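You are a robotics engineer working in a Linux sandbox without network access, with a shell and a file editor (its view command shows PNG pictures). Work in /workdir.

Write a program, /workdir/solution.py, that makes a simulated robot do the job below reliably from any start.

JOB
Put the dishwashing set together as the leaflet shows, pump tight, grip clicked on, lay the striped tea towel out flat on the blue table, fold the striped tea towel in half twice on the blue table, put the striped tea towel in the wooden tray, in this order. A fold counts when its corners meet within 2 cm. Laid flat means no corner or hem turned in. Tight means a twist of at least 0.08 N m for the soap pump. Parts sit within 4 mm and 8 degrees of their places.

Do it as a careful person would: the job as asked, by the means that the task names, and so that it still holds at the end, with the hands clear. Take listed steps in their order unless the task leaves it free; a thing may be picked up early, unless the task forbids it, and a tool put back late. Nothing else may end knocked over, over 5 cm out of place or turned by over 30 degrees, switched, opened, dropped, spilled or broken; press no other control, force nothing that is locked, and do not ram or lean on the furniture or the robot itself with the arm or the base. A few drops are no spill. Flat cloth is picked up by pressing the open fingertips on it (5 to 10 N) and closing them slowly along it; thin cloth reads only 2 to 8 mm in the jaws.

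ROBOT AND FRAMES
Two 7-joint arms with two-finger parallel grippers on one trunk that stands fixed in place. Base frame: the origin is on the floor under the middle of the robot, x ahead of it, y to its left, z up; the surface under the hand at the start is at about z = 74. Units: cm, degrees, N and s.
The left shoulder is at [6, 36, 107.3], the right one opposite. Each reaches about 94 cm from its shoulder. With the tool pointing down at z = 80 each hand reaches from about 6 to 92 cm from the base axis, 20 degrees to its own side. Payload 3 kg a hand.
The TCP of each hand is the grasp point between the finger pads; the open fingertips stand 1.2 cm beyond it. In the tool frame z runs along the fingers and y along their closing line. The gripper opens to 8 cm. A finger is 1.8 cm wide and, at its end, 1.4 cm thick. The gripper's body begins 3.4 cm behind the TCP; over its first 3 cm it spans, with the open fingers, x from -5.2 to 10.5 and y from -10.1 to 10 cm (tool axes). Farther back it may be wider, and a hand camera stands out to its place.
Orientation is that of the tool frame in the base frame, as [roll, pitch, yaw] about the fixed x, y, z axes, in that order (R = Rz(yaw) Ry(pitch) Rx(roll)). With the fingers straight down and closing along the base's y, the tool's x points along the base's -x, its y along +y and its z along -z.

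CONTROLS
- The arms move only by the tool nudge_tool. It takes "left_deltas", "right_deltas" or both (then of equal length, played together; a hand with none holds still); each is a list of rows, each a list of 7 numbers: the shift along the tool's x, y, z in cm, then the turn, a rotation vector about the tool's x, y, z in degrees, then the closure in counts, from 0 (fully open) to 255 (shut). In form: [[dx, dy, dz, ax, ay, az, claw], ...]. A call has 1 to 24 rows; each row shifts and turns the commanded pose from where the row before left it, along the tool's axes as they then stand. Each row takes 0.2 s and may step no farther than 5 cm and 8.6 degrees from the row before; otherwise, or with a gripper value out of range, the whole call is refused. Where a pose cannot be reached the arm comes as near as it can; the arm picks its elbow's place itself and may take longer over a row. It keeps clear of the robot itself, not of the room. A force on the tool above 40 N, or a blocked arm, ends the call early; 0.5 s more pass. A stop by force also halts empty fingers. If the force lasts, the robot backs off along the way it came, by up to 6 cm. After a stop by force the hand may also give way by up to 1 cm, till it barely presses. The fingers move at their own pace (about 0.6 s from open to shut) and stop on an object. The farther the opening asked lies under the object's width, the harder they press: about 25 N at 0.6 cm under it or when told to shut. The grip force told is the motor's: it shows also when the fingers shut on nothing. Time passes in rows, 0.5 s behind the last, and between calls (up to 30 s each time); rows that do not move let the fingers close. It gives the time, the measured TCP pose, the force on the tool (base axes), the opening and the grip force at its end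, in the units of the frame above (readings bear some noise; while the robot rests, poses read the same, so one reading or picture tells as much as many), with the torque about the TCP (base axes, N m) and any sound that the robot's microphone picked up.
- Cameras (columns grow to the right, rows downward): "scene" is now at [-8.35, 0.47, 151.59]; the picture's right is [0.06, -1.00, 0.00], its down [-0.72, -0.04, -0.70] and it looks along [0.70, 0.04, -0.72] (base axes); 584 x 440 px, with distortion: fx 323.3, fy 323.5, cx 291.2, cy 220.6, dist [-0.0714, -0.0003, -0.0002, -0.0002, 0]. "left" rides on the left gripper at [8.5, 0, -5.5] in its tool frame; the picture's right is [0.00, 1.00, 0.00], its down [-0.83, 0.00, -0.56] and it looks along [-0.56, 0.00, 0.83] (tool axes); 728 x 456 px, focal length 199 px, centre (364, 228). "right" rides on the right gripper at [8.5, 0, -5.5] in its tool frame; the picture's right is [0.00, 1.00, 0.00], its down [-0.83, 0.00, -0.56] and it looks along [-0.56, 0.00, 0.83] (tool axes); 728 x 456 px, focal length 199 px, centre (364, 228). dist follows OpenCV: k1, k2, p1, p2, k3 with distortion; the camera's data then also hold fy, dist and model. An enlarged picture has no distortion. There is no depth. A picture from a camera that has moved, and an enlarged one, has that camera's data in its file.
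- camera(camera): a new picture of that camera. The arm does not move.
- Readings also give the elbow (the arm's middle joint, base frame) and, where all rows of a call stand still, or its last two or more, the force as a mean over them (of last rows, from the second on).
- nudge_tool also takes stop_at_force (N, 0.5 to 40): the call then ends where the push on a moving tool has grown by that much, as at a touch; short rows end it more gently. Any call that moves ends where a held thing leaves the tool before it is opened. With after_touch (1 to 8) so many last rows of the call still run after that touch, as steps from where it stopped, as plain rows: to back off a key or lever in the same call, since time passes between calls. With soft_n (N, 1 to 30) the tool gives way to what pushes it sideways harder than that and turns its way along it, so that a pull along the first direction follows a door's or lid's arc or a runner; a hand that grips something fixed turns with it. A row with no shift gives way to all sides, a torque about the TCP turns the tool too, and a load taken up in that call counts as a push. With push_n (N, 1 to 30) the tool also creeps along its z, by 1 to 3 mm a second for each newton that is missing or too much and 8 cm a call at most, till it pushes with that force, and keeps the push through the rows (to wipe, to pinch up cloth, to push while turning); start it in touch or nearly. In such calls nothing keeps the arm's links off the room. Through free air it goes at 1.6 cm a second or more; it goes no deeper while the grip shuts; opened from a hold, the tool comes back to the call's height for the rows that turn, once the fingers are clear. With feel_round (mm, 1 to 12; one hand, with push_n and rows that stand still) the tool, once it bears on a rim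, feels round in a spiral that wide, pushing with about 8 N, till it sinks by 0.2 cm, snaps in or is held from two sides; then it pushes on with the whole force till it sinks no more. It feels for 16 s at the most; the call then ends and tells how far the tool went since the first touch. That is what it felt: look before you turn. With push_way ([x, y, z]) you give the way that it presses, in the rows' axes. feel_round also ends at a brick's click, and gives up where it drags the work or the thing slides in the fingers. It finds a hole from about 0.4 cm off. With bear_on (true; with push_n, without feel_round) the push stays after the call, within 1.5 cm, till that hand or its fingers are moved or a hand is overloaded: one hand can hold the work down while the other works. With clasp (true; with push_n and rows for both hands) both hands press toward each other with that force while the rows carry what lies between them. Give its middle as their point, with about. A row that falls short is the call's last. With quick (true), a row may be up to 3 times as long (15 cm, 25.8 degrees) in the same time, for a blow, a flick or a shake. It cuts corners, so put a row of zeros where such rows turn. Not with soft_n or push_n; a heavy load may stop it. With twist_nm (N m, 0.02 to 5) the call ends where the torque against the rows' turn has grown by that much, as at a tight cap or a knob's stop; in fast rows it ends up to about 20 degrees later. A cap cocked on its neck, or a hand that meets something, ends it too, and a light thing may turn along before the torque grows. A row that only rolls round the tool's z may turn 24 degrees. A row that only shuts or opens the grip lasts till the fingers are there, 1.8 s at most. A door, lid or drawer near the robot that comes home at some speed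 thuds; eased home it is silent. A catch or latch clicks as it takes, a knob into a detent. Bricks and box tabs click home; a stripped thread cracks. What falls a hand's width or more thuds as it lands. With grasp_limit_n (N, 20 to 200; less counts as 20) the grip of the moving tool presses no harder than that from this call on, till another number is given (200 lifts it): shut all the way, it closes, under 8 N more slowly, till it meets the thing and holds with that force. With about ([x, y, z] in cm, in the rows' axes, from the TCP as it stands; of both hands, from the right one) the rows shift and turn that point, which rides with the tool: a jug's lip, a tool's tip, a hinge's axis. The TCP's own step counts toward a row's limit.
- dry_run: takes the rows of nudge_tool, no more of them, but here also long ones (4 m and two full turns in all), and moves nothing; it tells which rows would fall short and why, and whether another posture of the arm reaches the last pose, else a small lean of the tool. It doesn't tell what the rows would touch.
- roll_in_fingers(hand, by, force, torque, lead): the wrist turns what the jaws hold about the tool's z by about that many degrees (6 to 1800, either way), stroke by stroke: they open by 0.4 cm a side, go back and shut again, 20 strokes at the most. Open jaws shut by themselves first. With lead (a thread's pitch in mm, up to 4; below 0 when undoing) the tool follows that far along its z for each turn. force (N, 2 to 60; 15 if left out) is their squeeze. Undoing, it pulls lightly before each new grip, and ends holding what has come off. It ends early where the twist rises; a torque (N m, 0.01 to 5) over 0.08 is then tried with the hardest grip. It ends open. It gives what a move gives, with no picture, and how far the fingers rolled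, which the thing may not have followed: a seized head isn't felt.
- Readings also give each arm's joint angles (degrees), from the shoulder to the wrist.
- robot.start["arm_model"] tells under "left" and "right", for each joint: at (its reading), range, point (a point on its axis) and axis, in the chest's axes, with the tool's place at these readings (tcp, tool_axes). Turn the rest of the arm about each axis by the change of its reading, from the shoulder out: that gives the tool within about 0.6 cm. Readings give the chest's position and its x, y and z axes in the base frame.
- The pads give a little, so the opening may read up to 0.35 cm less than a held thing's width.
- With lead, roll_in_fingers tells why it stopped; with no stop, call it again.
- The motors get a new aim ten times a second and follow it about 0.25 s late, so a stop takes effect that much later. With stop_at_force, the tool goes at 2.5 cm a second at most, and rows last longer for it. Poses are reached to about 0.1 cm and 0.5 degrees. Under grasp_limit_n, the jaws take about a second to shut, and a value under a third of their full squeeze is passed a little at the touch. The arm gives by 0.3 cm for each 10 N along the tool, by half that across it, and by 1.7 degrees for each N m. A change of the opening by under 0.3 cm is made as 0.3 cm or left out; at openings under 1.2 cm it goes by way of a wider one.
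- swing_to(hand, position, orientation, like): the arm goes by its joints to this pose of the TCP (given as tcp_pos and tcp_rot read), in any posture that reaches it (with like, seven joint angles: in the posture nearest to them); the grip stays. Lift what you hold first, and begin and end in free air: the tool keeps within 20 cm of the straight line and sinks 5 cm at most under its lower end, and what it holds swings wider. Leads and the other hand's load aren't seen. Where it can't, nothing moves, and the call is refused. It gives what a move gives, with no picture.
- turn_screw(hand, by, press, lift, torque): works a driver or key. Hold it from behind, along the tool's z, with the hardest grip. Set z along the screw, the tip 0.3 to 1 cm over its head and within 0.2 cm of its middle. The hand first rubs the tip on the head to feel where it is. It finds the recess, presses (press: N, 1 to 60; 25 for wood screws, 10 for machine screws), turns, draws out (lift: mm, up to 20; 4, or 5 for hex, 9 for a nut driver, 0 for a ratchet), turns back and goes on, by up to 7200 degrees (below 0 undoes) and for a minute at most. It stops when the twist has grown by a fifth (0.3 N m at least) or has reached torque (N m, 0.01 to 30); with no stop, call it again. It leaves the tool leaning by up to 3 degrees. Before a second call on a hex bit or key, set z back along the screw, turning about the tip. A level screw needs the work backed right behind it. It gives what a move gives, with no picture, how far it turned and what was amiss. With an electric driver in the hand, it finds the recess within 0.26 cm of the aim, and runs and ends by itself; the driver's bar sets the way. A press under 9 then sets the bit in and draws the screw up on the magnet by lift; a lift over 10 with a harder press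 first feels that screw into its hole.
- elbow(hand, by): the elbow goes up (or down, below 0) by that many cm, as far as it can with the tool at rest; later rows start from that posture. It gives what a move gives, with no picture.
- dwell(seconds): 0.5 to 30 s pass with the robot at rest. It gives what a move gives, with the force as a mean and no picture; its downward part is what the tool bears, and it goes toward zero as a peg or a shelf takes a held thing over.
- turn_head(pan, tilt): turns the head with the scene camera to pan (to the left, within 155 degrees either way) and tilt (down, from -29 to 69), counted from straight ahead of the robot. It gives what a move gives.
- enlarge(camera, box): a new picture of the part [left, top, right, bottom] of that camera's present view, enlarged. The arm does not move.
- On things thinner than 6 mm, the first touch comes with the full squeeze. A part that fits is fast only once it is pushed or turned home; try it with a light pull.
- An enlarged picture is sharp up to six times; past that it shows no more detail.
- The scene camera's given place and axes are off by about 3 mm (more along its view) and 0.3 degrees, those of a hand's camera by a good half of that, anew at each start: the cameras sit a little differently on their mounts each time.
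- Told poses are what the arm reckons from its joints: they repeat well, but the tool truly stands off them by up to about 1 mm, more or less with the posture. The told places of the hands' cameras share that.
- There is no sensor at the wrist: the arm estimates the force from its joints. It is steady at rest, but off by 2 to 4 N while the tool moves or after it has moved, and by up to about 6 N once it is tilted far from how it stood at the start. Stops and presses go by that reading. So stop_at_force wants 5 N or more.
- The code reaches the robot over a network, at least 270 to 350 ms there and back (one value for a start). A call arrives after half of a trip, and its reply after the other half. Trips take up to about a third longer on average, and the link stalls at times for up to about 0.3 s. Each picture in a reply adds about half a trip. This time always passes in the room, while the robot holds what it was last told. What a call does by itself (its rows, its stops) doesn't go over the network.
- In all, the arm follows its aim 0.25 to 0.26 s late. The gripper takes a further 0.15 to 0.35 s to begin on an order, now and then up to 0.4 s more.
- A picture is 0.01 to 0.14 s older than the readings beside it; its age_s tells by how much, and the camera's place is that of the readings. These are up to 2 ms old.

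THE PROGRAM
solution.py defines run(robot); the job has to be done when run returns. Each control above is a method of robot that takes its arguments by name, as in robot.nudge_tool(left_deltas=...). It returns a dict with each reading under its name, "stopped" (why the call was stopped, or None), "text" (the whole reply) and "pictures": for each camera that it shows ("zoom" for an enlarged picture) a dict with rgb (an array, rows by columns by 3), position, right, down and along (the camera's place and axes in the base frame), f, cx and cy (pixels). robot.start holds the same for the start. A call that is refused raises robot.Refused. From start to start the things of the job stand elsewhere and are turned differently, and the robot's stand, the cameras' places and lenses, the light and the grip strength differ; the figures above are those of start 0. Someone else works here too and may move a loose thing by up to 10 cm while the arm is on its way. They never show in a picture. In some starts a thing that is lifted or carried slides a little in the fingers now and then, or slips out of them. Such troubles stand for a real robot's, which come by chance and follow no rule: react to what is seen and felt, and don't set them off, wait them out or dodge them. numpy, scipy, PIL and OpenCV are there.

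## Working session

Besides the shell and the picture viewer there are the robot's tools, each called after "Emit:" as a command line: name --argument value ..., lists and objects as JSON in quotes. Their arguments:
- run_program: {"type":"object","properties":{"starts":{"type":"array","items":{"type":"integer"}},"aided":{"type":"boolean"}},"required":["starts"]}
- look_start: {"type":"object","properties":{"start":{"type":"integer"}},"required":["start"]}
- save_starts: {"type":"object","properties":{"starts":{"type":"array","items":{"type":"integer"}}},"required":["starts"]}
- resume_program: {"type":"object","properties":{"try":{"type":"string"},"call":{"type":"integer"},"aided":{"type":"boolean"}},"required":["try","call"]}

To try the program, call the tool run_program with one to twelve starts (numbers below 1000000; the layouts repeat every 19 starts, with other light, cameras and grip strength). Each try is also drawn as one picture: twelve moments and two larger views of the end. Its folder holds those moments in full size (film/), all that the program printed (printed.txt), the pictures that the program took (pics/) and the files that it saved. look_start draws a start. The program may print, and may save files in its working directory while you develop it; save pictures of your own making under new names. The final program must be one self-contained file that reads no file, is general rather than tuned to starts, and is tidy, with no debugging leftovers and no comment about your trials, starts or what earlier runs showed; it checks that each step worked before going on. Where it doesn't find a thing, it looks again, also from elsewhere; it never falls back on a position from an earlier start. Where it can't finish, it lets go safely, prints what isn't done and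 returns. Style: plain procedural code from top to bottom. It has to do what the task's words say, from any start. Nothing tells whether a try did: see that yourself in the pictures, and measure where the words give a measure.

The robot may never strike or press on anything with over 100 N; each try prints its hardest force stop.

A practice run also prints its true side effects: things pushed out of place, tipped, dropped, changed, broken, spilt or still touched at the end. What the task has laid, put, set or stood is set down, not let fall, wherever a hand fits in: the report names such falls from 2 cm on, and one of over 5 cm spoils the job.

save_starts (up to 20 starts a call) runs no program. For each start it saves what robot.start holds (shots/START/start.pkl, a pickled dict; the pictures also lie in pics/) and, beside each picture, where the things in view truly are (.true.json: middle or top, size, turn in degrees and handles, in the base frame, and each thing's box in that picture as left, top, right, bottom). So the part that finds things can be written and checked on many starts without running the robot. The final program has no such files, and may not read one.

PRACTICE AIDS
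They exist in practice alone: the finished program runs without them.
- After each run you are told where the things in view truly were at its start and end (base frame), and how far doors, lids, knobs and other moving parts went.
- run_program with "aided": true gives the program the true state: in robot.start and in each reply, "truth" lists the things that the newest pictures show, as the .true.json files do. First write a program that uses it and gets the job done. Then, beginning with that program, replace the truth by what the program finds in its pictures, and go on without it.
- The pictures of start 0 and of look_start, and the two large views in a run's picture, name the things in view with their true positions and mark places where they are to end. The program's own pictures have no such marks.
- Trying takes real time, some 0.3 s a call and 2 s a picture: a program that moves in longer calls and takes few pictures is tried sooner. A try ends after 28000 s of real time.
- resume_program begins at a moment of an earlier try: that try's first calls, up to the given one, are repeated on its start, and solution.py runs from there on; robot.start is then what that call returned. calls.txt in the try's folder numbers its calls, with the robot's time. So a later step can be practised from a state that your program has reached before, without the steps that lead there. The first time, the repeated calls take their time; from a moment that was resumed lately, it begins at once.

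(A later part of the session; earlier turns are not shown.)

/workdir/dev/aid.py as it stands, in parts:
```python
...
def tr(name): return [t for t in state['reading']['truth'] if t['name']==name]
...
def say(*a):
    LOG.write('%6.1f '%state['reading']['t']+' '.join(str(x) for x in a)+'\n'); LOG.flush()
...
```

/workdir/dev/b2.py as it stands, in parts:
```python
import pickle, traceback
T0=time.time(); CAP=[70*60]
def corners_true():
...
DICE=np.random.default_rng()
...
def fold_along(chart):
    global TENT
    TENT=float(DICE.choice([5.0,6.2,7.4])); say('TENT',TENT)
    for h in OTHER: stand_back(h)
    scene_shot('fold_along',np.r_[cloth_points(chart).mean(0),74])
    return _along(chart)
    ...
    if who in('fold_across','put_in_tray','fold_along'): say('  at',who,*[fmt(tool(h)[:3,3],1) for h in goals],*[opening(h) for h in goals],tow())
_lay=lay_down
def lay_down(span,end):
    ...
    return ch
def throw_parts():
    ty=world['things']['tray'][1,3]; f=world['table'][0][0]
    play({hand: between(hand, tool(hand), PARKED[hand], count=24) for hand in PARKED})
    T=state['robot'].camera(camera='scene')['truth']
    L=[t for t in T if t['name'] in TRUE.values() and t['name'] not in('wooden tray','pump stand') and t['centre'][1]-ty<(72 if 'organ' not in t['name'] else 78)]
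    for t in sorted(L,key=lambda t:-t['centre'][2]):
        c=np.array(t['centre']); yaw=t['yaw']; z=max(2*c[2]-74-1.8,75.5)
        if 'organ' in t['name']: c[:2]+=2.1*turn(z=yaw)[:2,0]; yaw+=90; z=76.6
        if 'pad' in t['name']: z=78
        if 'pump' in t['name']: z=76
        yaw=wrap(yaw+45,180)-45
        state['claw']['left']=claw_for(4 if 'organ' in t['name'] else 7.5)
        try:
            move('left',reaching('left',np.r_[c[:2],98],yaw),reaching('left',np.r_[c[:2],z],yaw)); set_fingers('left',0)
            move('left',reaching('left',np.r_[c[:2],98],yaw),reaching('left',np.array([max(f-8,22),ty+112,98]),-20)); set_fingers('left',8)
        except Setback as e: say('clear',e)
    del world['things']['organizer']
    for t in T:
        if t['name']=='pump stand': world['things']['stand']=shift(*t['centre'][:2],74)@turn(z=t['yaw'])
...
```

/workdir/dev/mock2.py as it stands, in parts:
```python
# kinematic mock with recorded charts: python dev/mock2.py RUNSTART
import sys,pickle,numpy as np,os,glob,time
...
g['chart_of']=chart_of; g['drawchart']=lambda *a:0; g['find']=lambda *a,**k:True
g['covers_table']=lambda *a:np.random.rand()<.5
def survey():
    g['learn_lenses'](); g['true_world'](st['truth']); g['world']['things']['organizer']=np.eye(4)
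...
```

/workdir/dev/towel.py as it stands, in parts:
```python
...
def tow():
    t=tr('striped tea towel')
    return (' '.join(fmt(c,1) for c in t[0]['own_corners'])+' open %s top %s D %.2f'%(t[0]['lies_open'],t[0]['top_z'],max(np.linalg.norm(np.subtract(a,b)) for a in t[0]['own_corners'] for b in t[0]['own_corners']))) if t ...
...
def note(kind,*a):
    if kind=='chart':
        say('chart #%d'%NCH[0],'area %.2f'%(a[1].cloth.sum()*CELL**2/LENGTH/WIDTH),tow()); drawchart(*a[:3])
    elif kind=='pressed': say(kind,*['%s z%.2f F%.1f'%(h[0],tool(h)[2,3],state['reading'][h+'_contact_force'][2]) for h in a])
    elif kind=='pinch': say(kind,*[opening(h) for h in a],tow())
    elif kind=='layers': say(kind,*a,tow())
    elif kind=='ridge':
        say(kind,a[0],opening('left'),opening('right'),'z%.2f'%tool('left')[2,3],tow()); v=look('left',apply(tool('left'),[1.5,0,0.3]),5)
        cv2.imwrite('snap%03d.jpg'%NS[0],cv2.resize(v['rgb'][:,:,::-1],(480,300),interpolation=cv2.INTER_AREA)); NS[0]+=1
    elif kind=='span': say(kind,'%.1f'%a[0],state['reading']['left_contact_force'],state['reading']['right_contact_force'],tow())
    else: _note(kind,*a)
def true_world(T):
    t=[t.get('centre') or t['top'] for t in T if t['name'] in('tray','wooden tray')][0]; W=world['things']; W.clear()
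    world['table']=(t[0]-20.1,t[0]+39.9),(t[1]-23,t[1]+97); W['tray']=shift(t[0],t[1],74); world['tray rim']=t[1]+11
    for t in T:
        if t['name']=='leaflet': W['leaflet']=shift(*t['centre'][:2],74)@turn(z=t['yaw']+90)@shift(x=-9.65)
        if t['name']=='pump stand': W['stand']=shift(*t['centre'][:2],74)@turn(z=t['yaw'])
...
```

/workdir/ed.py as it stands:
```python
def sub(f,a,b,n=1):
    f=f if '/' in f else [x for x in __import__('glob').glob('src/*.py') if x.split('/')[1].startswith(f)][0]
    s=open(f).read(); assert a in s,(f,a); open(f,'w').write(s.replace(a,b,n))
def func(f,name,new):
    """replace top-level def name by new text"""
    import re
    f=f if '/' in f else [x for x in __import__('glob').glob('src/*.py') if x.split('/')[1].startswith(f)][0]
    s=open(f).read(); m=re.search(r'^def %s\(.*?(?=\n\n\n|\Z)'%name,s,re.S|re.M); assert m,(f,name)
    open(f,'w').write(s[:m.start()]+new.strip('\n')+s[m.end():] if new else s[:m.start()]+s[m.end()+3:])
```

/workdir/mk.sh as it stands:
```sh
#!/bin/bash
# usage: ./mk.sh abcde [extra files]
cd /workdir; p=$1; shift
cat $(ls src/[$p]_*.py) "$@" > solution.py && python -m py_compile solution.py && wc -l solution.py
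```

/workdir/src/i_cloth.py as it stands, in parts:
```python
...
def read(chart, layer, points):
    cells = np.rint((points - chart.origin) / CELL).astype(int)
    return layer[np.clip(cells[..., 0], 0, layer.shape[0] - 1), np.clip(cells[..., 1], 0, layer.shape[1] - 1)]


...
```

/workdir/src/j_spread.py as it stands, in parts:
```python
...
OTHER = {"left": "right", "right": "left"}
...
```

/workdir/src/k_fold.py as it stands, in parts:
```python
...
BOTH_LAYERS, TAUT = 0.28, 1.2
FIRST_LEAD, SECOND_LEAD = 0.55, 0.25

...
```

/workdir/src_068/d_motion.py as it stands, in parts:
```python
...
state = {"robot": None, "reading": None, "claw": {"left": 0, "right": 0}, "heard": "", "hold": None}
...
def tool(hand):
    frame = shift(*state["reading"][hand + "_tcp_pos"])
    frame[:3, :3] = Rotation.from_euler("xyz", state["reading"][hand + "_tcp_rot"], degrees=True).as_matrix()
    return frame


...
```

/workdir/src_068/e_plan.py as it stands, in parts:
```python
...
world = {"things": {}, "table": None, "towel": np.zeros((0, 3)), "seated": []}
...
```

```bash
cd /workdir && python - <<'E'
import re
s=open('dev/b2.py').read()
s=s.replace("CAP=[70*60]","CAP=[58*60]")
a=s.index("_lay=lay_down"); b=s.index("def throw_parts")
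s=s[:a]+s[b:]
s=s.replace("    if kind=='ridge':\n        say(kind,a[0]","""    if kind=='laid':
        ch=a[0]; say('laid 4',tow())
        pickle.dump(dict(origin=ch.origin,cloth=np.packbits(ch.cloth),yellow=np.packbits(ch.yellow),shape=ch.cloth.shape,truth=tr('striped tea towel'),tray=world['things']['tray'],hands={h:tool(h) for h in OTHER}),open('laid%04d.pkl'%state['reading']['t'],'wb'))
        return
    if kind=='ridge':
        say(kind,a[0]""",1)
s=s.replace("""    global TENT
    TENT=float(DICE.choice([5.0,6.2,7.4])); say('TENT',TENT)
""","")
s=s.replace("def throw_parts():\n","def throw_parts():\n    for _ in range(3): throw_once()\n    del world['things']['organizer']\ndef throw_once():\n")
s=s.replace("""    del world['things']['organizer']
    for t in T:""","""    for t in T:""")
s=s.replace("and t['centre'][1]-ty<(72","and t['centre'][2]>73 and t['centre'][1]-ty<(72")
open('dev/b2.py','w').write(s)
m=open('dev/mock2.py').read()
m=m.replace("g['covers_table']=lambda *a:np.random.rand()<.5\n","")
open('dev/mock2.py','w').write(m)
from ed import *
sub('k','0.55, 0.25','0.55, 0.4')
E
sed -n '/^def throw_parts/,$p' dev/b2.py; ./mk.sh a-l dev/aid.py dev/towel.py dev/b2.py && timeout 250 python dev/mock2.py 068_start13 3500 | cut -c1-200; ls runs | grep 068
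```

```text
def throw_parts():
    for _ in range(3): throw_once()
    del world['things']['organizer']
def throw_once():
    ty=world['things']['tray'][1,3]; f=world['table'][0][0]
    play({hand: between(hand, tool(hand), PARKED[hand], count=24) for hand in PARKED})
    T=state['robot'].camera(camera='scene')['truth']
    L=[t for t in T if t['name'] in TRUE.values() and t['name'] not in('wooden tray','pump stand') and t['centre'][2]>73 and t['centre'][1]-ty<(72 if 'organ' not in t['name'] else 78)]
    for t in sorted(L,key=lambda t:-t['centre'][2]):
        c=np.array(t['centre']); yaw=t['yaw']; z=max(2*c[2]-74-1.8,75.5)
        if 'organ' in t['name']: c[:2]+=2.1*turn(z=yaw)[:2,0]; yaw+=90; z=76.6
        if 'pad' in t['name']: z=78
        if 'pump' in t['name']: z=76
        yaw=wrap(yaw+45,180)-45
        state['claw']['left']=claw_for(4 if 'organ' in t['name'] else 7.5)
        try:
            move('left',reaching('left',np.r_[c[:2],98],yaw),reaching('left',np.r_[c[:2],z],yaw)); set_fingers('left',0)
            move('left',reaching('left',np.r_[c[:2],98],yaw),reaching('left',np.array([max(f-8,22),ty+112,98]),-20)); set_fingers('left',8)
        except Setback as e: say('clear',e)
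    for t in T:
        if t['name']=='pump stand': world['things']['stand']=shift(*t['centre'][:2],74)@turn(z=t['yaw'])
def run(robot):
    state.update(robot=robot,reading=robot.start); PARTS.clear()
    try:
        survey(); throw_parts()
        while 1:
            done=set(); do_towel(done,time.monotonic()+1e5); say('DONE',sorted(done),tow())
    except TimeoutError: say('TIMEOUT')
    except Exception: say('ERR',traceback.format_exc()[-1500:])
    say('END REAL %.0f min'%((time.time()-T0)/60))
2492 solution.py
  out right [ 62.  11. 111.] stretch 71 twist 100 ['play', 'move_both', 'carry_cloth', 'carry_cloth']
  out right [ 62.  12. 112.] stretch 72 twist 93 ['play', 'move_both', 'carry_cloth', 'carry_cloth']
  out right [ 62.  12. 113.] stretch 72 twist 87 ['play', 'move_both', 'carry_cloth', 'carry_cloth']
  out right [ 62.  13. 114.] stretch 72 twist 80 ['play', 'move_both', 'carry_cloth', 'carry_cloth']
  out right [ 62.  13. 115.] stretch 73 twist 73 ['play', 'move_both', 'carry_cloth', 'carry_cloth']
  out right [ 62.  13. 116.] stretch 73 twist 67 ['play', 'move_both', 'carry_cloth', 'carry_cloth']
  out right [ 62.  14. 117.] stretch 72 twist 60 ['play', 'move_both', 'carry_cloth', 'carry_cloth']
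  out right [ 62.  14. 117.] stretch 72 twist 54 ['play', 'move_both', 'carry_cloth', 'carry_cloth']
  out right [ 62.  15. 118.] stretch 72 twist 47 ['play', 'move_both', 'carry_cloth', 'carry_cloth']
  out right [ 62.  15. 119.] stretch 71 twist 41 ['play', 'move_both', 'carry_cloth', 'carry_cloth']
  out right [74.  5. 76.] stretch 71 twist 14 ['play', 'move_both', 'release', 'release']
  out right [74.  5. 76.] stretch 71 twist 13 ['play', 'move_both', 'release', 'release']
13.574419498443604
0, 0, 0] [0, 0, 0] 
1099.2 laid 4 
1099.2 covers 34/-0.02
1099.2 >> spread
1105.0 released ('left', 'right') {} 
1116.2 pressed l [62.90 19.50 75.50 0.00 -0.00 0.00] F[0, 0, 6] T[0.0, 0.0, 0.0] r [62.90 -11.50 75.50 0.00 -0.00 -0.00] F[0, 0, 6] T[0.0, 0.0, 0.0] 
1129.2 REAL 0 min  [([65.0, -32.0, 75.1], -90.0)]
1129.2 chart #0 area 1.04 
1129.2 flat [0.1 0.2 0.2 0.3] 44.8 32.0
1129.2 >> fold_across
1133.6 trial 
1133.6 fold plan -0.70 ['left', 'right'] [33 48] [33 16]
1133.6 take left [77.3 4.0 75.3 -180.1 9.0 -0.0] -0.0 6
1133.6 take right [48.6 4.1 75.3 179.9 -0.0 -0.0] -0.0 6
1151.6 pressed l [77.32 4.02 75.50 -180.12 9.00 -0.00] F[0, 0, 10] T[0.0, 0.0, 0.0] r [48.57 4.09 75.50 179.88 -0.00 -0.00] F[0, 0, 10] T[0.0, 0.0, 0.0] 
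1154.0 pinch 0.3 0.3 
1158.2   at fold_across [77.3 4.0 97.8] [48.6 4.1 97.8] 0.3 0.3 
1161.4   at fold_across [77.8 27.0 97.8] [49.0 27.0 97.8] 0.3 0.3 
1162.6   at fold_across [77.8 26.0 96.0] [49.0 26.0 96.0] 0.3 0.3 
1164.8   at fold_across [77.8 13.0 93.2] [49.0 13.0 93.2] 0.3 0.3 
1167.8   at fold_across [77.8 -2.5 77.8] [49.0 -2.5 77.8] 0.3 0.3 
1169.0   at fold_across [77.8 -5.0 76.3] [49.0 -5.0 76.3] 0.3 0.3 
1175.0 released ('left', 'right') {'wipe': (0, -4.5)} 
1193.8 REAL 0 min  [([65.0, -32.0, 75.1], -90.0)]
1193.8 chart #0 area 0.53 
1193.8 folded [23.3 32.4] [23.0 23.0 22.8 23.2 23.0 23.0 23.0 23.0 23.0 23.2 23.0 23.0] [32.0 32.0 32.0 32.2 32.2 32.2 32.0 32.2 32.2 32.2 32.2 32.2]
1198.2 >> fold_along
1198.2 middle [63.13 12.94] -0.38
1198.2 middle [63.01 -4.92] -0.20
1198.2 take right [62.4 -4.9 75.3 89.6 -0.0 -0.0] -0.0 7.0
1207.0 pressed r [62.41 -4.92 75.50 89.60 -0.00 0.00] F[0, 0, 8] T[0.0, 0.0, 0.0] 
1209.4 pinch 0.3 
1220.2 pressed l [62.35 12.47 75.50 -90.40 -0.00 -0.00] F[0, 0, 5] T[0.0, 0.0, 0.0] 
1220.2 ridge 0 5.396078431372549 0.3 z75.50 
1220.2 snap 2
1222.6 ridge 1 2.886274509803922 0.3 z76.20 
1223.6 ridge 2 0.3 0.3 z76.20 
1223.6 snap 3
1226.0 layers 17.505291885994893 16 0.3 0.3 
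1227.6 layers 17.505291885994893 16 0.3 0.3 
1230.8 layers -3.5 17 0.3 0.3 
1232.6 layers -3.5 9 0.3 0.3 
1234.8 layers 8 3 0.3 0.3 
1237.0 layers 21 2.5 0.3 0.3 
1238.2 layers 24.2 1 0.3 0.3 
1244.2 released ('left', 'right') {'wipe': (4.5, 0)} 
1244.2 >> see_tray
1261.0 REAL 0 min  [([65.0, -32.0, 75.1], -90.0)]
1261.0 chart #0 area 0.27 
1261.0 folded [23.0 17.2] [22.6 22.4 22.6 22.6 22.6 22.8 23.0 23.0 22.8 23.0 23.2 23.0] [17.2 17.0 17.0 16.8 16.6 16.4 16.4 16.4 16.4 16.4 16.2 16.2]
1261.0 >> put_in_tray
1280.6 pinch 0.3 
1281.8   at put_in_tray [69.4 5.7 77.2] 0.3 
1285.0   at put_in_tray [79.0 -9.0 77.8] 0.3 
1287.2   at put_in_tray [76.0 -18.0 78.8] 0.3 
1290.4   at put_in_tray [71.0 -34.0 79.3] 0.3 
1292.4   at put_in_tray [65.0 -38.5 78.8] 0.3 
1294.4   at put_in_tray [56.3 -39.0 77.3] 0.3 
1300.6 released ('right',) {} 
1300.6 >> see_tray
1305.0 REAL 0 min  [([65.0, -32.0, 75.1], -90.0)]
1305.0 chart #0 area 0.25 
1305.0 folded [22.9 16.6] [21.3 21.3 21.7 21.8 22.0 22.1 22.1 22.3 22.4 22.6 22.8 23.1] [16.6 16.4 16.4 16.5 16.3 16.2 15.8 15.9 15.9 15.6 15.2 15.2]
1305.0 DONE ['flat', 'fold', 'tray'] 
1305.0 >> do_towel
1305.0 >> see_tray
1314.8 REAL 0 min  [([65.0, -32.0, 75.1], -90.0)]
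1314.8 chart #0 area 0.23 
1314.8 flat [0.1 0.9 0.4 0.8] 11.9 10.9
1314.8 >> open_out
1314.8 tip [54.6 -26.0] 0.97
1319.2 take right [55.8 -30.4 75.3 0.0 -0.0 -0.0] -2.5 5.0
1327.2 pressed r [55.80 -30.42 75.50 0.00 -0.00 -0.00] F[0, 0, 8] T[0.0, 0.0, 0.0] 
1329.6 pinch 0.3 
1349.8 TIMEOUT
1349.8 END REAL 0 min

068_start0
068_start1
068_start10
068_start12
068_start13
068_start14
068_start16
068_start3
068_start4
068_start5
068_start8
068_start9
```

Emit:
run_program --starts '[2,3,6,7,8,9,11,12,14,15,17,18]' --aided true

```text
start 2: the program ran to its end; ended at 1068 s after 414 calls; force stops 0; side effects: st base on the floor; st grid on the floor; st pad2 on the floor; st bottle on the floor; st brush on the floor; st knob on the floor; picture: runs/069_start2/film.png
truly, at the start (base frame, cm): stoneware organizer middle [71.3, 22.2, 75.5], turned -100.0 degrees; drain insert middle [56.0, 12.5, 76.3], turned 54.0 degrees; scouring pad middle [44.9, 31.0, 76.5], turned 121.0 degrees; scouring pad middle [50.7, 25.5, 76.5], turned 86.0 degrees; amber soap bottle middle [59.6, 0.3, 79.1], turned -158.0 degrees; brush cup middle [57.9, 24.8, 75.4], turned 114.0 degrees; dish soap cake middle [67.6, -0.1, 74.6], turned 73.0 degrees; pot brush head middle [45.4, 13.6, 76.3], turned 118.0 degrees; soap pump middle [43.0, 43.6, 76.2], turned 127.0 degrees; pot brush grip middle [49.9, 4.2, 75.8], turned 2.0 degrees; striped tea towel middle [67.2, -18.9, 76.6], its own corners [[68.8, -17.4, 74.6], [80.2, -15.6, 76.6], [68.4, -12.4, 76.0], [52.2, -23.0, 74.4]], 17% lying open; blue table top [69.9, -5.0, 74.0], turned -90.0 degrees; tray top [60.0, -42.0, 74.5], turned -90.0 degrees; pump stand middle [57.5, 34.0, 78.2], turned -90.0 degrees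; leaflet middle [89.1, 27.2, 87.3], turned -89.0 degrees; wooden tray middle [60.0, -42.0, 75.1], turned -90.0 degrees
truly, at the end (base frame, cm): stoneware organizer middle [28.7, 72.0, 2.1], turned 80.0 degrees; drain insert middle [36.1, 71.4, 2.8], turned 126.0 degrees; scouring pad middle [44.9, 31.0, 76.5], turned 121.0 degrees; scouring pad middle [42.7, 74.9, 1.7], turned -3.0 degrees; amber soap bottle middle [79.8, 70.9, 2.9], turned 90.0 degrees; brush cup middle [-230.2, -579.9, -5998.6], turned 159.0 degrees; dish soap cake middle [31.9, 70.8, 4.7], turned 158.0 degrees; pot brush head middle [-19.3, 22.4, 2.0], turned -35.0 degrees; soap pump middle [43.0, 43.6, 76.2], turned 127.0 degrees; pot brush grip middle [34.0, 64.6, 2.3], turned 59.0 degrees; striped tea towel middle [56.6, 12.6, 105.1], its own corners [[57.0, 8.6, 126.4], [59.5, 9.3, 103.2], [50.7, 16.0, 80.3], [63.1, 14.5, 90.6]], 9% lying open; blue table top [69.9, -5.0, 74.0], turned -90.0 degrees; tray top [60.0, -42.0, 74.5], turned -90.0 degrees

start 3: the program ran to its end; ended at 1072 s after 430 calls; force stops 0; side effects: st grid on the floor; st pad1 on the floor; st pad2 on the floor; st soap on the floor; st brush on the floor; st knob on the floor; picture: runs/069_start3/film.png
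truly, at the start (base frame, cm): stoneware organizer middle [77.5, 32.7, 75.5], turned 80.0 degrees; drain insert middle [73.9, -1.6, 76.3], turned 38.0 degrees; scouring pad middle [71.6, 16.2, 76.5], turned -5.0 degrees; scouring pad middle [61.1, 25.7, 76.5], turned 144.0 degrees; amber soap bottle middle [51.3, 37.5, 79.1], turned 23.0 degrees; brush cup middle [52.4, 26.6, 75.4], turned -131.0 degrees; dish soap cake middle [53.9, -8.7, 74.6], turned -96.0 degrees; pot brush head middle [55.9, 6.4, 76.3], turned 38.0 degrees; soap pump middle [64.8, 42.6, 76.2], turned 24.0 degrees; pot brush grip middle [67.2, 10.0, 75.8], turned 177.0 degrees; striped tea towel middle [63.5, -16.3, 76.3], its own corners [[66.7, -16.2, 74.4], [77.5, -11.3, 75.4], [61.4, -9.2, 77.4], [56.0, -26.3, 74.1]], 20% lying open; blue table top [74.9, -5.0, 74.0], turned -90.0 degrees; tray top [65.0, -42.0, 74.5], turned -90.0 degrees; pump stand middle [60.9, 37.1, 78.2], turned -98.0 degrees; wooden tray middle [65.0, -42.0, 75.1], turned -90.0 degrees
truly, at the end (base frame, cm): stoneware organizer middle [-125.7, -580.0, -5998.6], turned 70.0 degrees; drain insert middle [51.2, 68.8, 2.0], turned -180.0 degrees; scouring pad middle [46.5, 76.6, 1.7], turned -179.0 degrees; scouring pad middle [51.6, 82.8, 1.7], turned -117.0 degrees; amber soap bottle middle [51.3, 37.5, 79.1], turned 23.0 degrees; brush cup middle [-225.2, -579.9, -5998.6], turned -20.0 degrees; dish soap cake middle [36.2, 70.0, 1.1], turned -20.0 degrees; pot brush head middle [45.2, 69.7, 2.8], turned -114.0 degrees; soap pump middle [65.5, 43.5, 76.2], turned 14.0 degrees; pot brush grip middle [41.9, 71.6, 2.1], turned -144.0 degrees; striped tea towel middle [61.3, -10.9, 89.2], its own corners [[57.4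, -11.1, 81.9], [57.6, -9.9, 74.1], [63.1, -10.1, 74.1], [57.4, -7.8, 87.0]], 11% lying open; blue table top [74.9, -5.0, 74.0], turned -90.0 degrees; tray top [65.1, -42.3, 74.5], turned -89.0 degrees; wooden tray middle [65.1, -42.3, 75.1], turned -89.0 degrees

start 6: the program ran to its end; ended at 1135 s after 430 calls; force stops 2, the hardest at 40 N; side effects: st base on the floor; st grid on the floor; st pad2 on the floor; st bottle on the floor; st pump on the floor; st soap on the floor; picture: runs/069_start6/film.png
truly, at the start (base frame, cm): stoneware organizer middle [66.1, 18.9, 75.5], turned -83.0 degrees; drain insert middle [67.0, 0.8, 76.3], turned 6.0 degrees; scouring pad middle [50.6, 45.2, 76.5], turned -153.0 degrees; scouring pad middle [52.0, 23.6, 76.5], turned -15.0 degrees; amber soap bottle middle [55.4, 15.4, 79.1], turned 164.0 degrees; brush cup middle [53.4, 0.1, 75.4], turned -63.0 degrees; dish soap cake middle [43.6, -2.4, 74.6], turned 164.0 degrees; pot brush head middle [37.8, 8.9, 76.3], turned -75.0 degrees; soap pump middle [46.5, 12.5, 76.2], turned -78.0 degrees; pot brush grip middle [44.5, -8.6, 75.8], turned 94.0 degrees; striped tea towel middle [57.5, -15.7, 76.5], its own corners [[61.5, -17.9, 74.4], [73.4, -11.3, 74.1], [57.6, -10.1, 77.0], [44.0, -23.7, 75.7]], 21% lying open; blue table top [64.9, -5.0, 74.0], turned -90.0 degrees; tray top [55.0, -42.0, 74.5], turned -90.0 degrees; pump stand middle [52.5, 34.0, 78.2], turned -90.0 degrees; wooden tray middle [55.0, -42.0, 75.1], turned -90.0 degrees; leaflet middle [83.9, 24.7, 87.3], turned -88.0 degrees
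truly, at the end (base frame, cm): stoneware organizer middle [20.7, 70.6, 1.9], turned -72.0 degrees; drain insert middle [33.9, 68.4, 2.8], turned -103.0 degrees; scouring pad middle [50.6, 45.2, 76.5], turned -153.0 degrees; scouring pad middle [39.6, 75.8, 1.7], turned -146.0 degrees; amber soap bottle middle [76.8, 59.7, 2.9], turned 130.0 degrees; brush cup middle [-235.4, -580.0, -5998.6], turned -23.0 degrees; dish soap cake middle [31.9, 74.1, 1.3], turned 4.0 degrees; pot brush head middle [13.7, 224.2, 2.0], turned -10.0 degrees; soap pump middle [17.9, 108.0, 2.3], turned -156.0 degrees; pot brush grip middle [8.5, 100.2, 1.6], turned -69.0 degrees; striped tea towel middle [51.5, -18.7, 79.7], its own corners [[48.8, -39.9, 88.3], [51.6, -23.8, 74.2], [59.0, -6.7, 74.1], [44.8, -1.9, 81.3]], 34% lying open; blue table top [64.9, -5.0, 74.0], turned -90.0 degrees; tray top [55.0, -42.0, 74.5], turned -90.0 degrees; wooden tray middle [55.0, -42.0, 75.1], turned -90.0 degrees; pump stand middle [52.6, 34.1, 78.2], turned -89.0 degrees

start 7: the program ran to its end; ended at 985 s after 396 calls; force stops 4, the hardest at 40 N; side effects: st grid on the floor; st pad2 on the floor; st bottle on the floor; st pump on the floor; st soap on the floor; st brush on the floor; picture: runs/069_start7/film.png
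truly, at the start (base frame, cm): stoneware organizer middle [62.0, 34.5, 75.5], turned -99.0 degrees; drain insert middle [37.5, 25.8, 76.3], turned -167.0 degrees; scouring pad middle [56.5, 55.7, 76.5], turned -74.0 degrees; scouring pad middle [58.3, 15.9, 76.5], turned 32.0 degrees; amber soap bottle middle [49.7, 24.2, 79.1], turned -96.0 degrees; brush cup middle [38.1, 50.3, 75.4], turned -94.0 degrees; dish soap cake middle [36.8, 14.7, 74.6], turned 103.0 degrees; pot brush head middle [36.1, 4.8, 76.3], turned 165.0 degrees; soap pump middle [43.8, 11.3, 76.2], turned -129.0 degrees; pot brush grip middle [61.1, 8.5, 75.8], turned 93.0 degrees; striped tea towel middle [50.8, -6.6, 76.8], its own corners [[52.8, -5.5, 74.9], [63.9, -2.9, 75.5], [50.9, -1.2, 78.5], [42.2, -15.3, 74.8]], 16% lying open; blue table top [59.9, 5.0, 74.0], turned -90.0 degrees; tray top [50.0, -32.0, 74.5], turned -90.0 degrees; pump stand middle [47.5, 44.0, 78.2], turned -90.0 degrees; leaflet middle [79.7, 34.6, 87.3], turned -91.0 degrees; wooden tray middle [50.0, -32.0, 75.1], turned -90.0 degrees
truly, at the end (base frame, cm): stoneware organizer middle [-140.9, -570.0, -5998.6], turned -108.0 degrees; drain insert middle [29.5, 85.4, 2.0], turned 138.0 degrees; scouring pad middle [56.5, 55.7, 76.5], turned -74.0 degrees; scouring pad middle [35.2, 87.0, 1.7], turned -80.0 degrees; amber soap bottle middle [64.4, 80.1, 2.9], turned -92.0 degrees; brush cup middle [38.1, 50.3, 75.4], turned -94.0 degrees; dish soap cake middle [36.3, 77.3, 2.6], turned -116.0 degrees; pot brush head middle [40.7, 78.5, 2.6], turned 24.0 degrees; soap pump middle [18.1, 57.3, 2.7], turned -168.0 degrees; pot brush grip middle [-0.7, 121.0, 1.8], turned 75.0 degrees; striped tea towel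 middle [50.4, -31.7, 75.0], its own corners [[61.1, -25.6, 75.4], [61.5, -24.6, 74.6], [61.2, -24.4, 74.7], [60.9, -24.5, 75.7]], 23% lying open; blue table top [59.9, 5.0, 74.0], turned -90.0 degrees; tray top [50.0, -32.0, 74.5], turned -90.0 degrees; wooden tray middle [50.0, -32.0, 75.1], turned -90.0 degrees; pump stand middle [47.5, 44.0, 78.2], turned -90.0 degrees

start 8: the program ran to its end; ended at 1006 s after 410 calls; force stops 2, the hardest at 40 N; side effects: st base on the floor; st grid on the floor; st pad2 on the floor; st bottle on the floor; st soap on the floor; st brush on the floor; picture: runs/069_start8/film.png
truly, at the start (base frame, cm): stoneware organizer middle [52.4, 30.2, 75.5], turned -92.0 degrees; drain insert middle [39.2, 17.0, 76.3], turned 87.0 degrees; scouring pad middle [34.3, 46.5, 76.5], turned -8.0 degrees; scouring pad middle [28.9, 1.3, 76.5], turned -70.0 degrees; amber soap bottle middle [36.1, 28.3, 79.1], turned -70.0 degrees; brush cup middle [47.8, 53.2, 75.4], turned -74.0 degrees; dish soap cake middle [62.0, 7.2, 74.6], turned -95.0 degrees; pot brush head middle [29.3, 22.8, 76.3], turned 177.0 degrees; soap pump middle [43.6, 8.3, 76.2], turned 119.0 degrees; pot brush grip middle [42.0, 1.3, 75.8], turned 135.0 degrees; striped tea towel middle [50.1, -10.1, 76.6], its own corners [[52.2, -12.4, 74.1], [63.7, -11.3, 75.1], [51.7, -4.0, 78.7], [38.2, -18.0, 74.1]], 19% lying open; blue table top [54.9, 0.0, 74.0], turned -90.0 degrees; tray top [45.0, -37.0, 74.5], turned -90.0 degrees; pump stand middle [42.5, 39.0, 78.2], turned -90.0 degrees; leaflet middle [72.5, 35.5, 87.3], turned -85.0 degrees; wooden tray middle [45.0, -37.0, 75.1], turned -90.0 degrees
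truly, at the end (base frame, cm): stoneware organizer middle [26.5, 71.7, 4.7], turned 39.0 degrees; drain insert middle [21.1, 59.8, 2.0], turned -127.0 degrees; scouring pad middle [34.3, 46.5, 76.5], turned -8.0 degrees; scouring pad middle [9.0, 66.7, 3.2], turned 56.0 degrees; amber soap bottle middle [32.6, 86.9, 2.9], turned -43.0 degrees; brush cup middle [47.8, 53.2, 75.4], turned -74.0 degrees; dish soap cake middle [18.3, 71.9, 1.1], turned -118.0 degrees; pot brush head middle [11.8, 40.9, 2.0], turned 129.0 degrees; soap pump middle [21.2, 6.8, 6.8], turned -67.0 degrees; pot brush grip middle [22.1, 75.3, 2.3], turned 173.0 degrees; striped tea towel middle [32.3, 3.1, 74.9], its own corners [[46.2, 26.3, 74.2], [25.8, 23.1, 78.5], [24.9, -20.1, 76.6], [46.9, -18.8, 75.1]], 77% lying open; blue table top [54.9, 0.0, 74.0], turned -90.0 degrees; pump stand middle [42.5, 39.0, 78.2], turned -90.0 degrees; wooden tray middle [45.1, -37.0, 75.1], turned -90.0 degrees

start 9: the program ran to its end; ended at 1062 s after 418 calls; force stops 0; side effects: st grid on the floor; st pad1 on the floor; st dish on the floor; st soap on the floor; st brush on the floor; st knob on the floor; picture: runs/069_start9/film.png
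truly, at the start (base frame, cm): stoneware organizer middle [73.2, 5.4, 75.5], turned 90.0 degrees; drain insert middle [55.5, -3.5, 76.3], turned 98.0 degrees; scouring pad middle [46.8, -0.1, 76.5], turned 52.0 degrees; scouring pad middle [49.2, 26.5, 76.5], turned 113.0 degrees; amber soap bottle middle [61.2, 27.1, 79.1], turned -173.0 degrees; brush cup middle [47.5, -10.1, 75.4], turned 0.0 degrees; dish soap cake middle [64.5, -8.8, 74.6], turned 12.0 degrees; pot brush head middle [46.7, -26.1, 76.3], turned 62.0 degrees; soap pump middle [61.6, 11.7, 76.2], turned 125.0 degrees; pot brush grip middle [57.9, -13.9, 75.8], turned 149.0 degrees; striped tea towel middle [61.1, -33.9, 76.4], its own corners [[64.0, -33.2, 75.1], [76.3, -34.0, 75.5], [61.8, -26.8, 76.9], [48.6, -40.7, 74.1]], 20% lying open; blue table top [69.9, -25.0, 74.0], turned -90.0 degrees; tray top [60.0, -62.0, 74.5], turned -90.0 degrees; pump stand middle [57.1, 14.0, 78.2], turned -103.0 degrees
truly, at the end (base frame, cm): stoneware organizer middle [-130.2, -599.9, -5998.5], turned 70.0 degrees; drain insert middle [38.3, 44.7, 2.8], turned -32.0 degrees; scouring pad middle [47.2, 56.7, 1.7], turned -46.0 degrees; scouring pad middle [49.2, 26.5, 76.5], turned 113.0 degrees; amber soap bottle middle [61.2, 27.1, 79.1], turned -173.0 degrees; brush cup middle [31.7, 54.2, 2.0], turned -43.0 degrees; dish soap cake middle [20.6, 17.8, 0.6], turned 122.0 degrees; pot brush head middle [56.8, 50.9, 2.8], turned 151.0 degrees; soap pump middle [61.6, 11.7, 76.2], turned 125.0 degrees; pot brush grip middle [51.5, 51.4, 2.3], turned 90.0 degrees; striped tea towel middle [74.7, -28.1, 93.6], its own corners [[75.1, -48.3, 100.4], [78.2, -49.7, 88.8], [73.1, -9.3, 75.3], [77.6,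 -8.3, 100.7]], 17% lying open; blue table top [69.9, -25.0, 74.0], turned -90.0 degrees; tray top [60.0, -62.0, 74.5], turned -90.0 degrees; leaflet middle [89.7, 3.0, 87.3], turned -90.0 degrees; wooden tray middle [60.0, -62.0, 75.1], turned -90.0 degrees; pump stand middle [57.1, 14.0, 78.2], turned -103.0 degrees

start 11: the program ran to its end; ended at 1106 s after 415 calls; force stops 4, the hardest at 42 N; side effects: st base on the floor; st grid on the floor; st pad1 on the floor; st bottle on the floor; st pump on the floor; st soap on the floor; picture: runs/069_start11/film.png
truly, at the start (base frame, cm): stoneware organizer middle [64.4, 38.2, 75.5], turned -106.0 degrees; drain insert middle [55.8, 4.0, 76.3], turned 68.0 degrees; scouring pad middle [41.5, 18.5, 76.5], turned 11.0 degrees; scouring pad middle [43.9, 47.5, 76.5], turned -65.0 degrees; amber soap bottle middle [46.1, 12.3, 79.1], turned -93.0 degrees; brush cup middle [50.3, 28.2, 75.4], turned -11.0 degrees; dish soap cake middle [67.0, 8.7, 74.6], turned 136.0 degrees; pot brush head middle [58.1, 14.9, 76.3], turned 172.0 degrees; soap pump middle [41.3, 25.9, 76.2], turned -136.0 degrees; pot brush grip middle [42.1, 4.2, 75.8], turned -154.0 degrees; striped tea towel middle [64.6, -13.6, 76.4], its own corners [[68.2, -16.6, 74.4], [79.1, -12.1, 74.1], [62.9, -7.5, 76.9], [49.4, -21.9, 74.1]], 20% lying open; blue table top [64.9, 0.0, 74.0], turned -90.0 degrees; tray top [55.0, -37.0, 74.5], turned -90.0 degrees; pump stand middle [52.5, 39.0, 78.2], turned -90.0 degrees; wooden tray middle [55.0, -37.0, 75.1], turned -90.0 degrees; leaflet middle [83.8, 29.4, 87.3], turned -90.0 degrees
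truly, at the end (base frame, cm): stoneware organizer middle [27.2, 77.2, 3.1], turned -111.0 degrees; drain insert middle [39.1, 73.3, 3.8], turned 7.0 degrees; scouring pad middle [28.1, 63.3, 1.6], turned 92.0 degrees; scouring pad middle [43.9, 47.5, 76.5], turned -65.0 degrees; amber soap bottle middle [56.8, 75.4, 5.6], turned -19.0 degrees; brush cup middle [50.3, 28.2, 75.4], turned -11.0 degrees; dish soap cake middle [29.8, 84.5, 2.5], turned 17.0 degrees; pot brush head middle [51.1, 75.0, 2.8], turned 161.0 degrees; soap pump middle [31.7, 110.5, 2.7], turned 4.0 degrees; pot brush grip middle [45.1, 84.3, 2.3], turned -75.0 degrees; striped tea towel middle [48.4, 14.1, 109.1], its own corners [[48.3, 14.8, 90.5], [42.9, 12.9, 85.6], [50.4, 18.5, 109.5], [54.5, 12.3, 122.8]], 14% lying open; blue table top [64.9, 0.0, 74.0], turned -90.0 degrees; tray top [55.0, -37.0, 74.5], turned -90.0 degrees

start 12: the program ran to its end; ended at 1025 s after 412 calls; force stops 1, the hardest at 40 N; side effects: st base on the floor; st grid on the floor; st soap on the floor; st brush on the floor; st knob on the floor; st dish broken; picture: runs/069_start12/film.png
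truly, at the start (base frame, cm): stoneware organizer middle [61.8, 16.5, 75.5], turned -86.0 degrees; drain insert middle [49.4, 4.1, 76.3], turned 112.0 degrees; scouring pad middle [36.9, 23.6, 76.5], turned 180.0 degrees; scouring pad middle [46.5, 34.2, 76.5], turned 15.0 degrees; amber soap bottle middle [36.7, 36.8, 79.1], turned -87.0 degrees; brush cup middle [38.5, 10.1, 75.4], turned 123.0 degrees; dish soap cake middle [51.0, -6.7, 74.6], turned 5.0 degrees; pot brush head middle [43.2, -5.6, 76.3], turned -116.0 degrees; soap pump middle [53.3, 32.8, 76.2], turned 96.0 degrees; pot brush grip middle [58.4, -4.3, 75.8], turned 50.0 degrees; striped tea towel middle [51.1, -22.5, 76.5], its own corners [[53.2, -21.4, 75.0], [64.2, -19.7, 76.9], [46.2, -19.4, 77.3], [41.8, -35.2, 74.5]], 19% lying open; blue table top [59.9, -15.0, 74.0], turned -90.0 degrees; tray top [50.0, -52.0, 74.5], turned -90.0 degrees; leaflet middle [78.6, 3.2, 87.3], turned -90.0 degrees; pump stand middle [47.7, 24.6, 78.2], turned -86.0 degrees
truly, at the end (base frame, cm): stoneware organizer middle [-23.3, 37.1, 1.5], turned -170.0 degrees; drain insert middle [30.4, 32.6, 2.0], turned 153.0 degrees; scouring pad middle [36.9, 23.6, 76.5], turned 180.0 degrees; scouring pad middle [46.5, 34.2, 76.5], turned 15.0 degrees; amber soap bottle middle [36.7, 36.8, 79.1], turned -87.0 degrees; brush cup middle [-240.2, -589.9, -5998.6], turned 160.0 degrees; dish soap cake middle [22.1, 59.6, 1.1], turned -20.0 degrees; pot brush head middle [28.9, 27.8, 2.8], turned 28.0 degrees; soap pump middle [53.3, 32.8, 76.2], turned 96.0 degrees; pot brush grip middle [16.7, 19.0, 1.6], turned -156.0 degrees; striped tea towel middle [49.6, -21.8, 76.1], its own corners [[42.5, -27.9,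 74.6], [46.3, -13.1, 75.3], [57.0, -12.4, 74.1], [58.8, -20.7, 74.1]], 23% lying open; blue table top [59.9, -15.0, 74.0], turned -90.0 degrees; tray top [50.0, -52.0, 74.5], turned -90.0 degrees; wooden tray middle [50.0, -52.0, 75.1], turned -90.0 degrees; knurled thumb nut middle [41.0, 79.0, 74.8], turned -90.0 degrees; post cap middle [53.0, 67.0, 75.1], turned -90.0 degrees

start 14: the program ran to its end; ended at 1011 s after 393 calls; force stops 1, the hardest at 40 N; side effects: st base on the floor; st grid on the floor; st pad2 on the floor; st bottle on the floor; st soap on the floor; st brush on the floor; picture: runs/069_start14/film.png
truly, at the start (base frame, cm): stoneware organizer middle [56.1, 29.3, 75.5], turned -90.0 degrees; drain insert middle [45.8, 24.2, 76.3], turned -170.0 degrees; scouring pad middle [36.7, 44.7, 76.5], turned -20.0 degrees; scouring pad middle [28.7, 37.6, 76.5], turned 82.0 degrees; amber soap bottle middle [42.7, 34.2, 79.1], turned -108.0 degrees; brush cup middle [32.9, 21.5, 75.4], turned -67.0 degrees; dish soap cake middle [53.9, 11.6, 74.6], turned -135.0 degrees; pot brush head middle [35.9, 5.1, 76.3], turned 169.0 degrees; soap pump middle [50.8, 52.6, 76.5], turned 174.0 degrees; pot brush grip middle [35.8, 38.2, 75.8], turned -178.0 degrees; striped tea towel middle [48.9, -5.9, 76.4], its own corners [[52.1, -7.8, 74.1], [61.3, -0.6, 76.2], [48.1, -2.8, 80.3], [37.9, -16.8, 74.1]], 18% lying open; blue table top [54.9, 5.0, 74.0], turned -90.0 degrees; tray top [45.0, -32.0, 74.5], turned -90.0 degrees; pump stand middle [51.1, 47.4, 78.2], turned -61.0 degrees; leaflet middle [72.8, 25.4, 87.3], turned -93.0 degrees; wooden tray middle [45.0, -32.0, 75.1], turned -90.0 degrees
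truly, at the end (base frame, cm): stoneware organizer middle [18.3, 67.9, 2.0], turned 92.0 degrees; drain insert middle [-24.0, 36.4, 3.3], turned 176.0 degrees; scouring pad middle [37.9, 48.0, 75.2], turned -20.0 degrees; scouring pad middle [-15.2, 106.1, 1.2], turned 62.0 degrees; amber soap bottle middle [31.4, 84.2, 2.9], turned 143.0 degrees; brush cup middle [-244.9, -569.9, -5998.6], turned -19.0 degrees; dish soap cake middle [26.4, 88.9, 1.1], turned 135.0 degrees; pot brush head middle [32.2, 109.3, 2.6], turned -112.0 degrees; soap pump middle [50.8, 52.6, 76.5], turned 174.0 degrees; pot brush grip middle [20.5, 91.7, 2.1], turned -166.0 degrees; striped tea towel middle [38.4, 3.1, 75.3], its own corners [[53.2, -19.1, 74.1], [30.8, -19.7, 77.3], [30.2, 25.9, 77.3], [51.6, 25.0, 74.1]], 73% lying open; blue table top [54.9, 5.0, 74.0], turned -90.0 degrees; tray top [45.0, -32.0, 74.5], turned -90.0 degrees; wooden tray middle [45.0, -32.0, 75.1], turned -90.0 degrees; pump stand middle [51.1, 47.4, 78.2], turned -61.0 degrees; leaflet middle [72.8, 25.4, 87.3], turned -93.0 degrees

start 15: the program ran to its end; ended at 1178 s after 458 calls; force stops 0; side effects: st base on the floor; st pad2 on the floor; st bottle on the floor; st brush on the floor; st knob on the floor; st dish broken; picture: runs/069_start15/film.png
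truly, at the start (base frame, cm): stoneware organizer middle [67.5, 33.5, 75.5], turned -96.0 degrees; drain insert middle [43.7, 37.1, 76.3], turned 177.0 degrees; scouring pad middle [42.6, 43.6, 76.5], turned 3.0 degrees; scouring pad middle [47.6, 6.7, 76.5], turned -93.0 degrees; amber soap bottle middle [69.5, 3.9, 79.1], turned -62.0 degrees; brush cup middle [48.1, 19.1, 75.4], turned -27.0 degrees; dish soap cake middle [64.9, 11.9, 74.6], turned 83.0 degrees; pot brush head middle [40.5, 11.7, 76.3], turned -6.0 degrees; soap pump middle [56.8, 46.8, 76.2], turned 25.0 degrees; pot brush grip middle [49.9, 29.9, 75.8], turned 3.0 degrees; striped tea towel middle [55.6, -11.1, 76.5], its own corners [[59.8, -13.2, 74.1], [66.1, -4.3, 74.7], [54.6, -3.0, 75.3], [48.7, -18.8, 74.2]], 20% lying open; blue table top [64.9, 0.0, 74.0], turned -90.0 degrees; tray top [55.0, -37.0, 74.5], turned -90.0 degrees; pump stand middle [54.3, 41.0, 78.2], turned -69.0 degrees; leaflet middle [84.7, 28.0, 87.3], turned -90.0 degrees; wooden tray middle [55.0, -37.0, 75.1], turned -90.0 degrees
truly, at the end (base frame, cm): stoneware organizer middle [25.0, 78.6, 2.1], turned -117.0 degrees; drain insert middle [43.7, 37.1, 76.3], turned 177.0 degrees; scouring pad middle [42.6, 43.6, 76.5], turned 3.0 degrees; scouring pad middle [40.9, 78.2, 3.0], turned 176.0 degrees; amber soap bottle middle [57.1, 74.8, 5.6], turned -20.0 degrees; brush cup middle [-235.2, -574.9, -5998.6], turned -20.0 degrees; dish soap cake middle [26.4, 75.1, 4.2], turned 160.0 degrees; pot brush head middle [49.2, 72.6, 2.5], turned 27.0 degrees; soap pump middle [56.8, 46.8, 76.2], turned 25.0 degrees; pot brush grip middle [34.2, 71.6, 2.3], turned 143.0 degrees; striped tea towel middle [51.6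, 17.0, 109.5], its own corners [[52.8, 16.3, 92.4], [49.1, 19.6, 105.4], [49.8, 18.0, 104.8], [52.0, 16.3, 92.6]], 10% lying open; blue table top [64.9, 0.0, 74.0], turned -90.0 degrees; tray top [55.0, -37.0, 74.5], turned -90.0 degrees

start 17: the program ran to its end; ended at 1027 s after 400 calls; force stops 4, the hardest at 40 N; side effects: st base on the floor; st grid on the floor; st pad1 on the floor; st pad2 on the floor; st bottle on the floor; st dish on the floor; picture: runs/069_start17/film.png
truly, at the start (base frame, cm): stoneware organizer middle [57.6, 33.3, 75.5], turned -98.0 degrees; drain insert middle [49.2, 13.5, 76.3], turned 77.0 degrees; scouring pad middle [38.2, 11.5, 76.5], turned 115.0 degrees; scouring pad middle [33.7, 26.5, 76.5], turned 155.0 degrees; amber soap bottle middle [45.9, 24.8, 79.1], turned -103.0 degrees; brush cup middle [28.3, 17.5, 75.4], turned 65.0 degrees; dish soap cake middle [38.2, -0.8, 74.6], turned -77.0 degrees; pot brush head middle [59.8, 14.9, 76.3], turned 82.0 degrees; soap pump middle [47.3, 40.7, 76.3], turned 126.0 degrees; pot brush grip middle [37.0, 19.3, 75.8], turned -72.0 degrees; striped tea towel middle [55.8, -10.2, 76.4], its own corners [[59.5, -12.6, 74.1], [69.9, -7.2, 75.4], [59.7, -3.7, 77.6], [46.7, -16.6, 77.6]], 19% lying open; blue table top [54.9, 0.0, 74.0], turned -90.0 degrees; tray top [45.0, -37.0, 74.5], turned -90.0 degrees; pump stand middle [42.4, 39.1, 78.2], turned -89.0 degrees; wooden tray middle [45.0, -37.0, 75.1], turned -90.0 degrees; leaflet middle [74.9, 31.0, 87.3], turned -90.0 degrees
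truly, at the end (base frame, cm): stoneware organizer middle [26.3, 74.5, 2.0], turned 39.0 degrees; drain insert middle [-5.6, 222.5, 2.3], turned 160.0 degrees; scouring pad middle [-75.5, 7.6, 1.2], turned 129.0 degrees; scouring pad middle [-6.8, 63.4, 1.2], turned -135.0 degrees; amber soap bottle middle [23.1, 58.2, 2.9], turned -32.0 degrees; brush cup middle [24.1, 90.2, 1.9], turned -79.0 degrees; dish soap cake middle [21.8, 74.9, 4.1], turned -19.0 degrees; pot brush head middle [-0.1, 83.3, 2.0], turned 57.0 degrees; soap pump middle [47.3, 40.7, 76.3], turned 126.0 degrees; pot brush grip middle [38.3, 72.5, 2.3], turned -137.0 degrees; striped tea towel middle [24.1, -19.7, 2.6], its own corners [[16.6, -27.8, 0.6], [11.2, -12.8, 4.8], [24.8, -2.2, 1.3], [28.6, -31.0, 0.6]], 26% lying open; blue table top [54.9, 0.0, 74.0], turned -90.0 degrees; tray top [45.0, -37.0, 74.5], turned -90.0 degrees; pump stand middle [42.4, 39.1, 78.2], turned -89.0 degrees

start 18: the program ran to its end; ended at 989 s after 379 calls; force stops 0; side effects: st base on the floor; st grid on the floor; st pad2 on the floor; st bottle on the floor; st pump on the floor; st soap on the floor; picture: runs/069_start18/film.png
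truly, at the start (base frame, cm): stoneware organizer middle [71.6, 26.5, 75.5], turned -102.0 degrees; drain insert middle [58.0, 20.5, 76.3], turned -15.0 degrees; scouring pad middle [64.9, 45.8, 76.5], turned -130.0 degrees; scouring pad middle [47.2, 13.4, 76.5], turned -122.0 degrees; amber soap bottle middle [70.8, -2.8, 79.1], turned 87.0 degrees; brush cup middle [47.3, -3.6, 75.4], turned 3.0 degrees; dish soap cake middle [54.3, 8.9, 74.6], turned -20.0 degrees; pot brush head middle [47.1, 21.9, 76.3], turned -96.0 degrees; soap pump middle [51.2, 6.6, 76.2], turned 33.0 degrees; pot brush grip middle [61.5, -1.3, 75.8], turned 40.0 degrees; striped tea towel middle [68.0, -15.7, 76.7], its own corners [[69.4, -14.0, 74.3], [78.9, -8.5, 76.7], [66.7, -10.9, 79.8], [62.1, -27.8, 74.1]], 16% lying open; blue table top [69.9, -5.0, 74.0], turned -90.0 degrees; tray top [60.0, -42.0, 74.5], turned -90.0 degrees; pump stand middle [57.5, 34.0, 78.2], turned -90.0 degrees; wooden tray middle [60.0, -42.0, 75.1], turned -90.0 degrees
truly, at the end (base frame, cm): stoneware organizer middle [12.3, 88.2, 1.5], turned 100.0 degrees; drain insert middle [36.6, 66.5, 2.8], turned -37.0 degrees; scouring pad middle [64.9, 45.8, 76.5], turned -130.0 degrees; scouring pad middle [47.7, 71.5, 3.7], turned 1.0 degrees; amber soap bottle middle [61.9, 70.4, 5.6], turned 159.0 degrees; brush cup middle [-230.3, -579.9, -5998.6], turned -19.0 degrees; dish soap cake middle [41.2, 77.6, 1.1], turned -180.0 degrees; pot brush head middle [56.4, 76.7, 2.6], turned -153.0 degrees; soap pump middle [-9.0, 111.5, 2.2], turned 28.0 degrees; pot brush grip middle [24.4, 78.5, 1.6], turned -123.0 degrees; striped tea towel middle [55.1, -3.3, 102.3], its own corners [[56.3, -23.8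, 110.4], [53.2, -17.4, 86.9], [55.4, 16.3, 110.0], [55.1, 9.9, 102.8]], 26% lying open; blue table top [69.9, -5.0, 74.0], turned -90.0 degrees; tray top [60.0, -42.0, 74.5], turned -90.0 degrees; pump stand middle [57.5, 34.1, 78.2], turned -90.0 degrees; wooden tray middle [60.0, -42.0, 75.1], turned -90.0 degrees
```

```bash
cd /workdir && cp -r src src_069 && python tl.py 069 2,3,6,7,8,9,11,12,14,15,17,18
```

```text
Traceback (most recent call last):
  File "/workdir/tl.py", line 4, in <module>
    L=open(f'runs/{sys.argv[1]}_start{s}/log.txt').read().split('>> do_towel',1)[1].split('\n')
      ~~~~^^^^^^^^^^^^^^^^^^^^^^^^^^^^^^^^^^^^^^^^
FileNotFoundError: [Errno 2] No such file or directory: 'runs/069_start2,3,6,7,8,9,11,12,14,15,17,18/log.txt'
```

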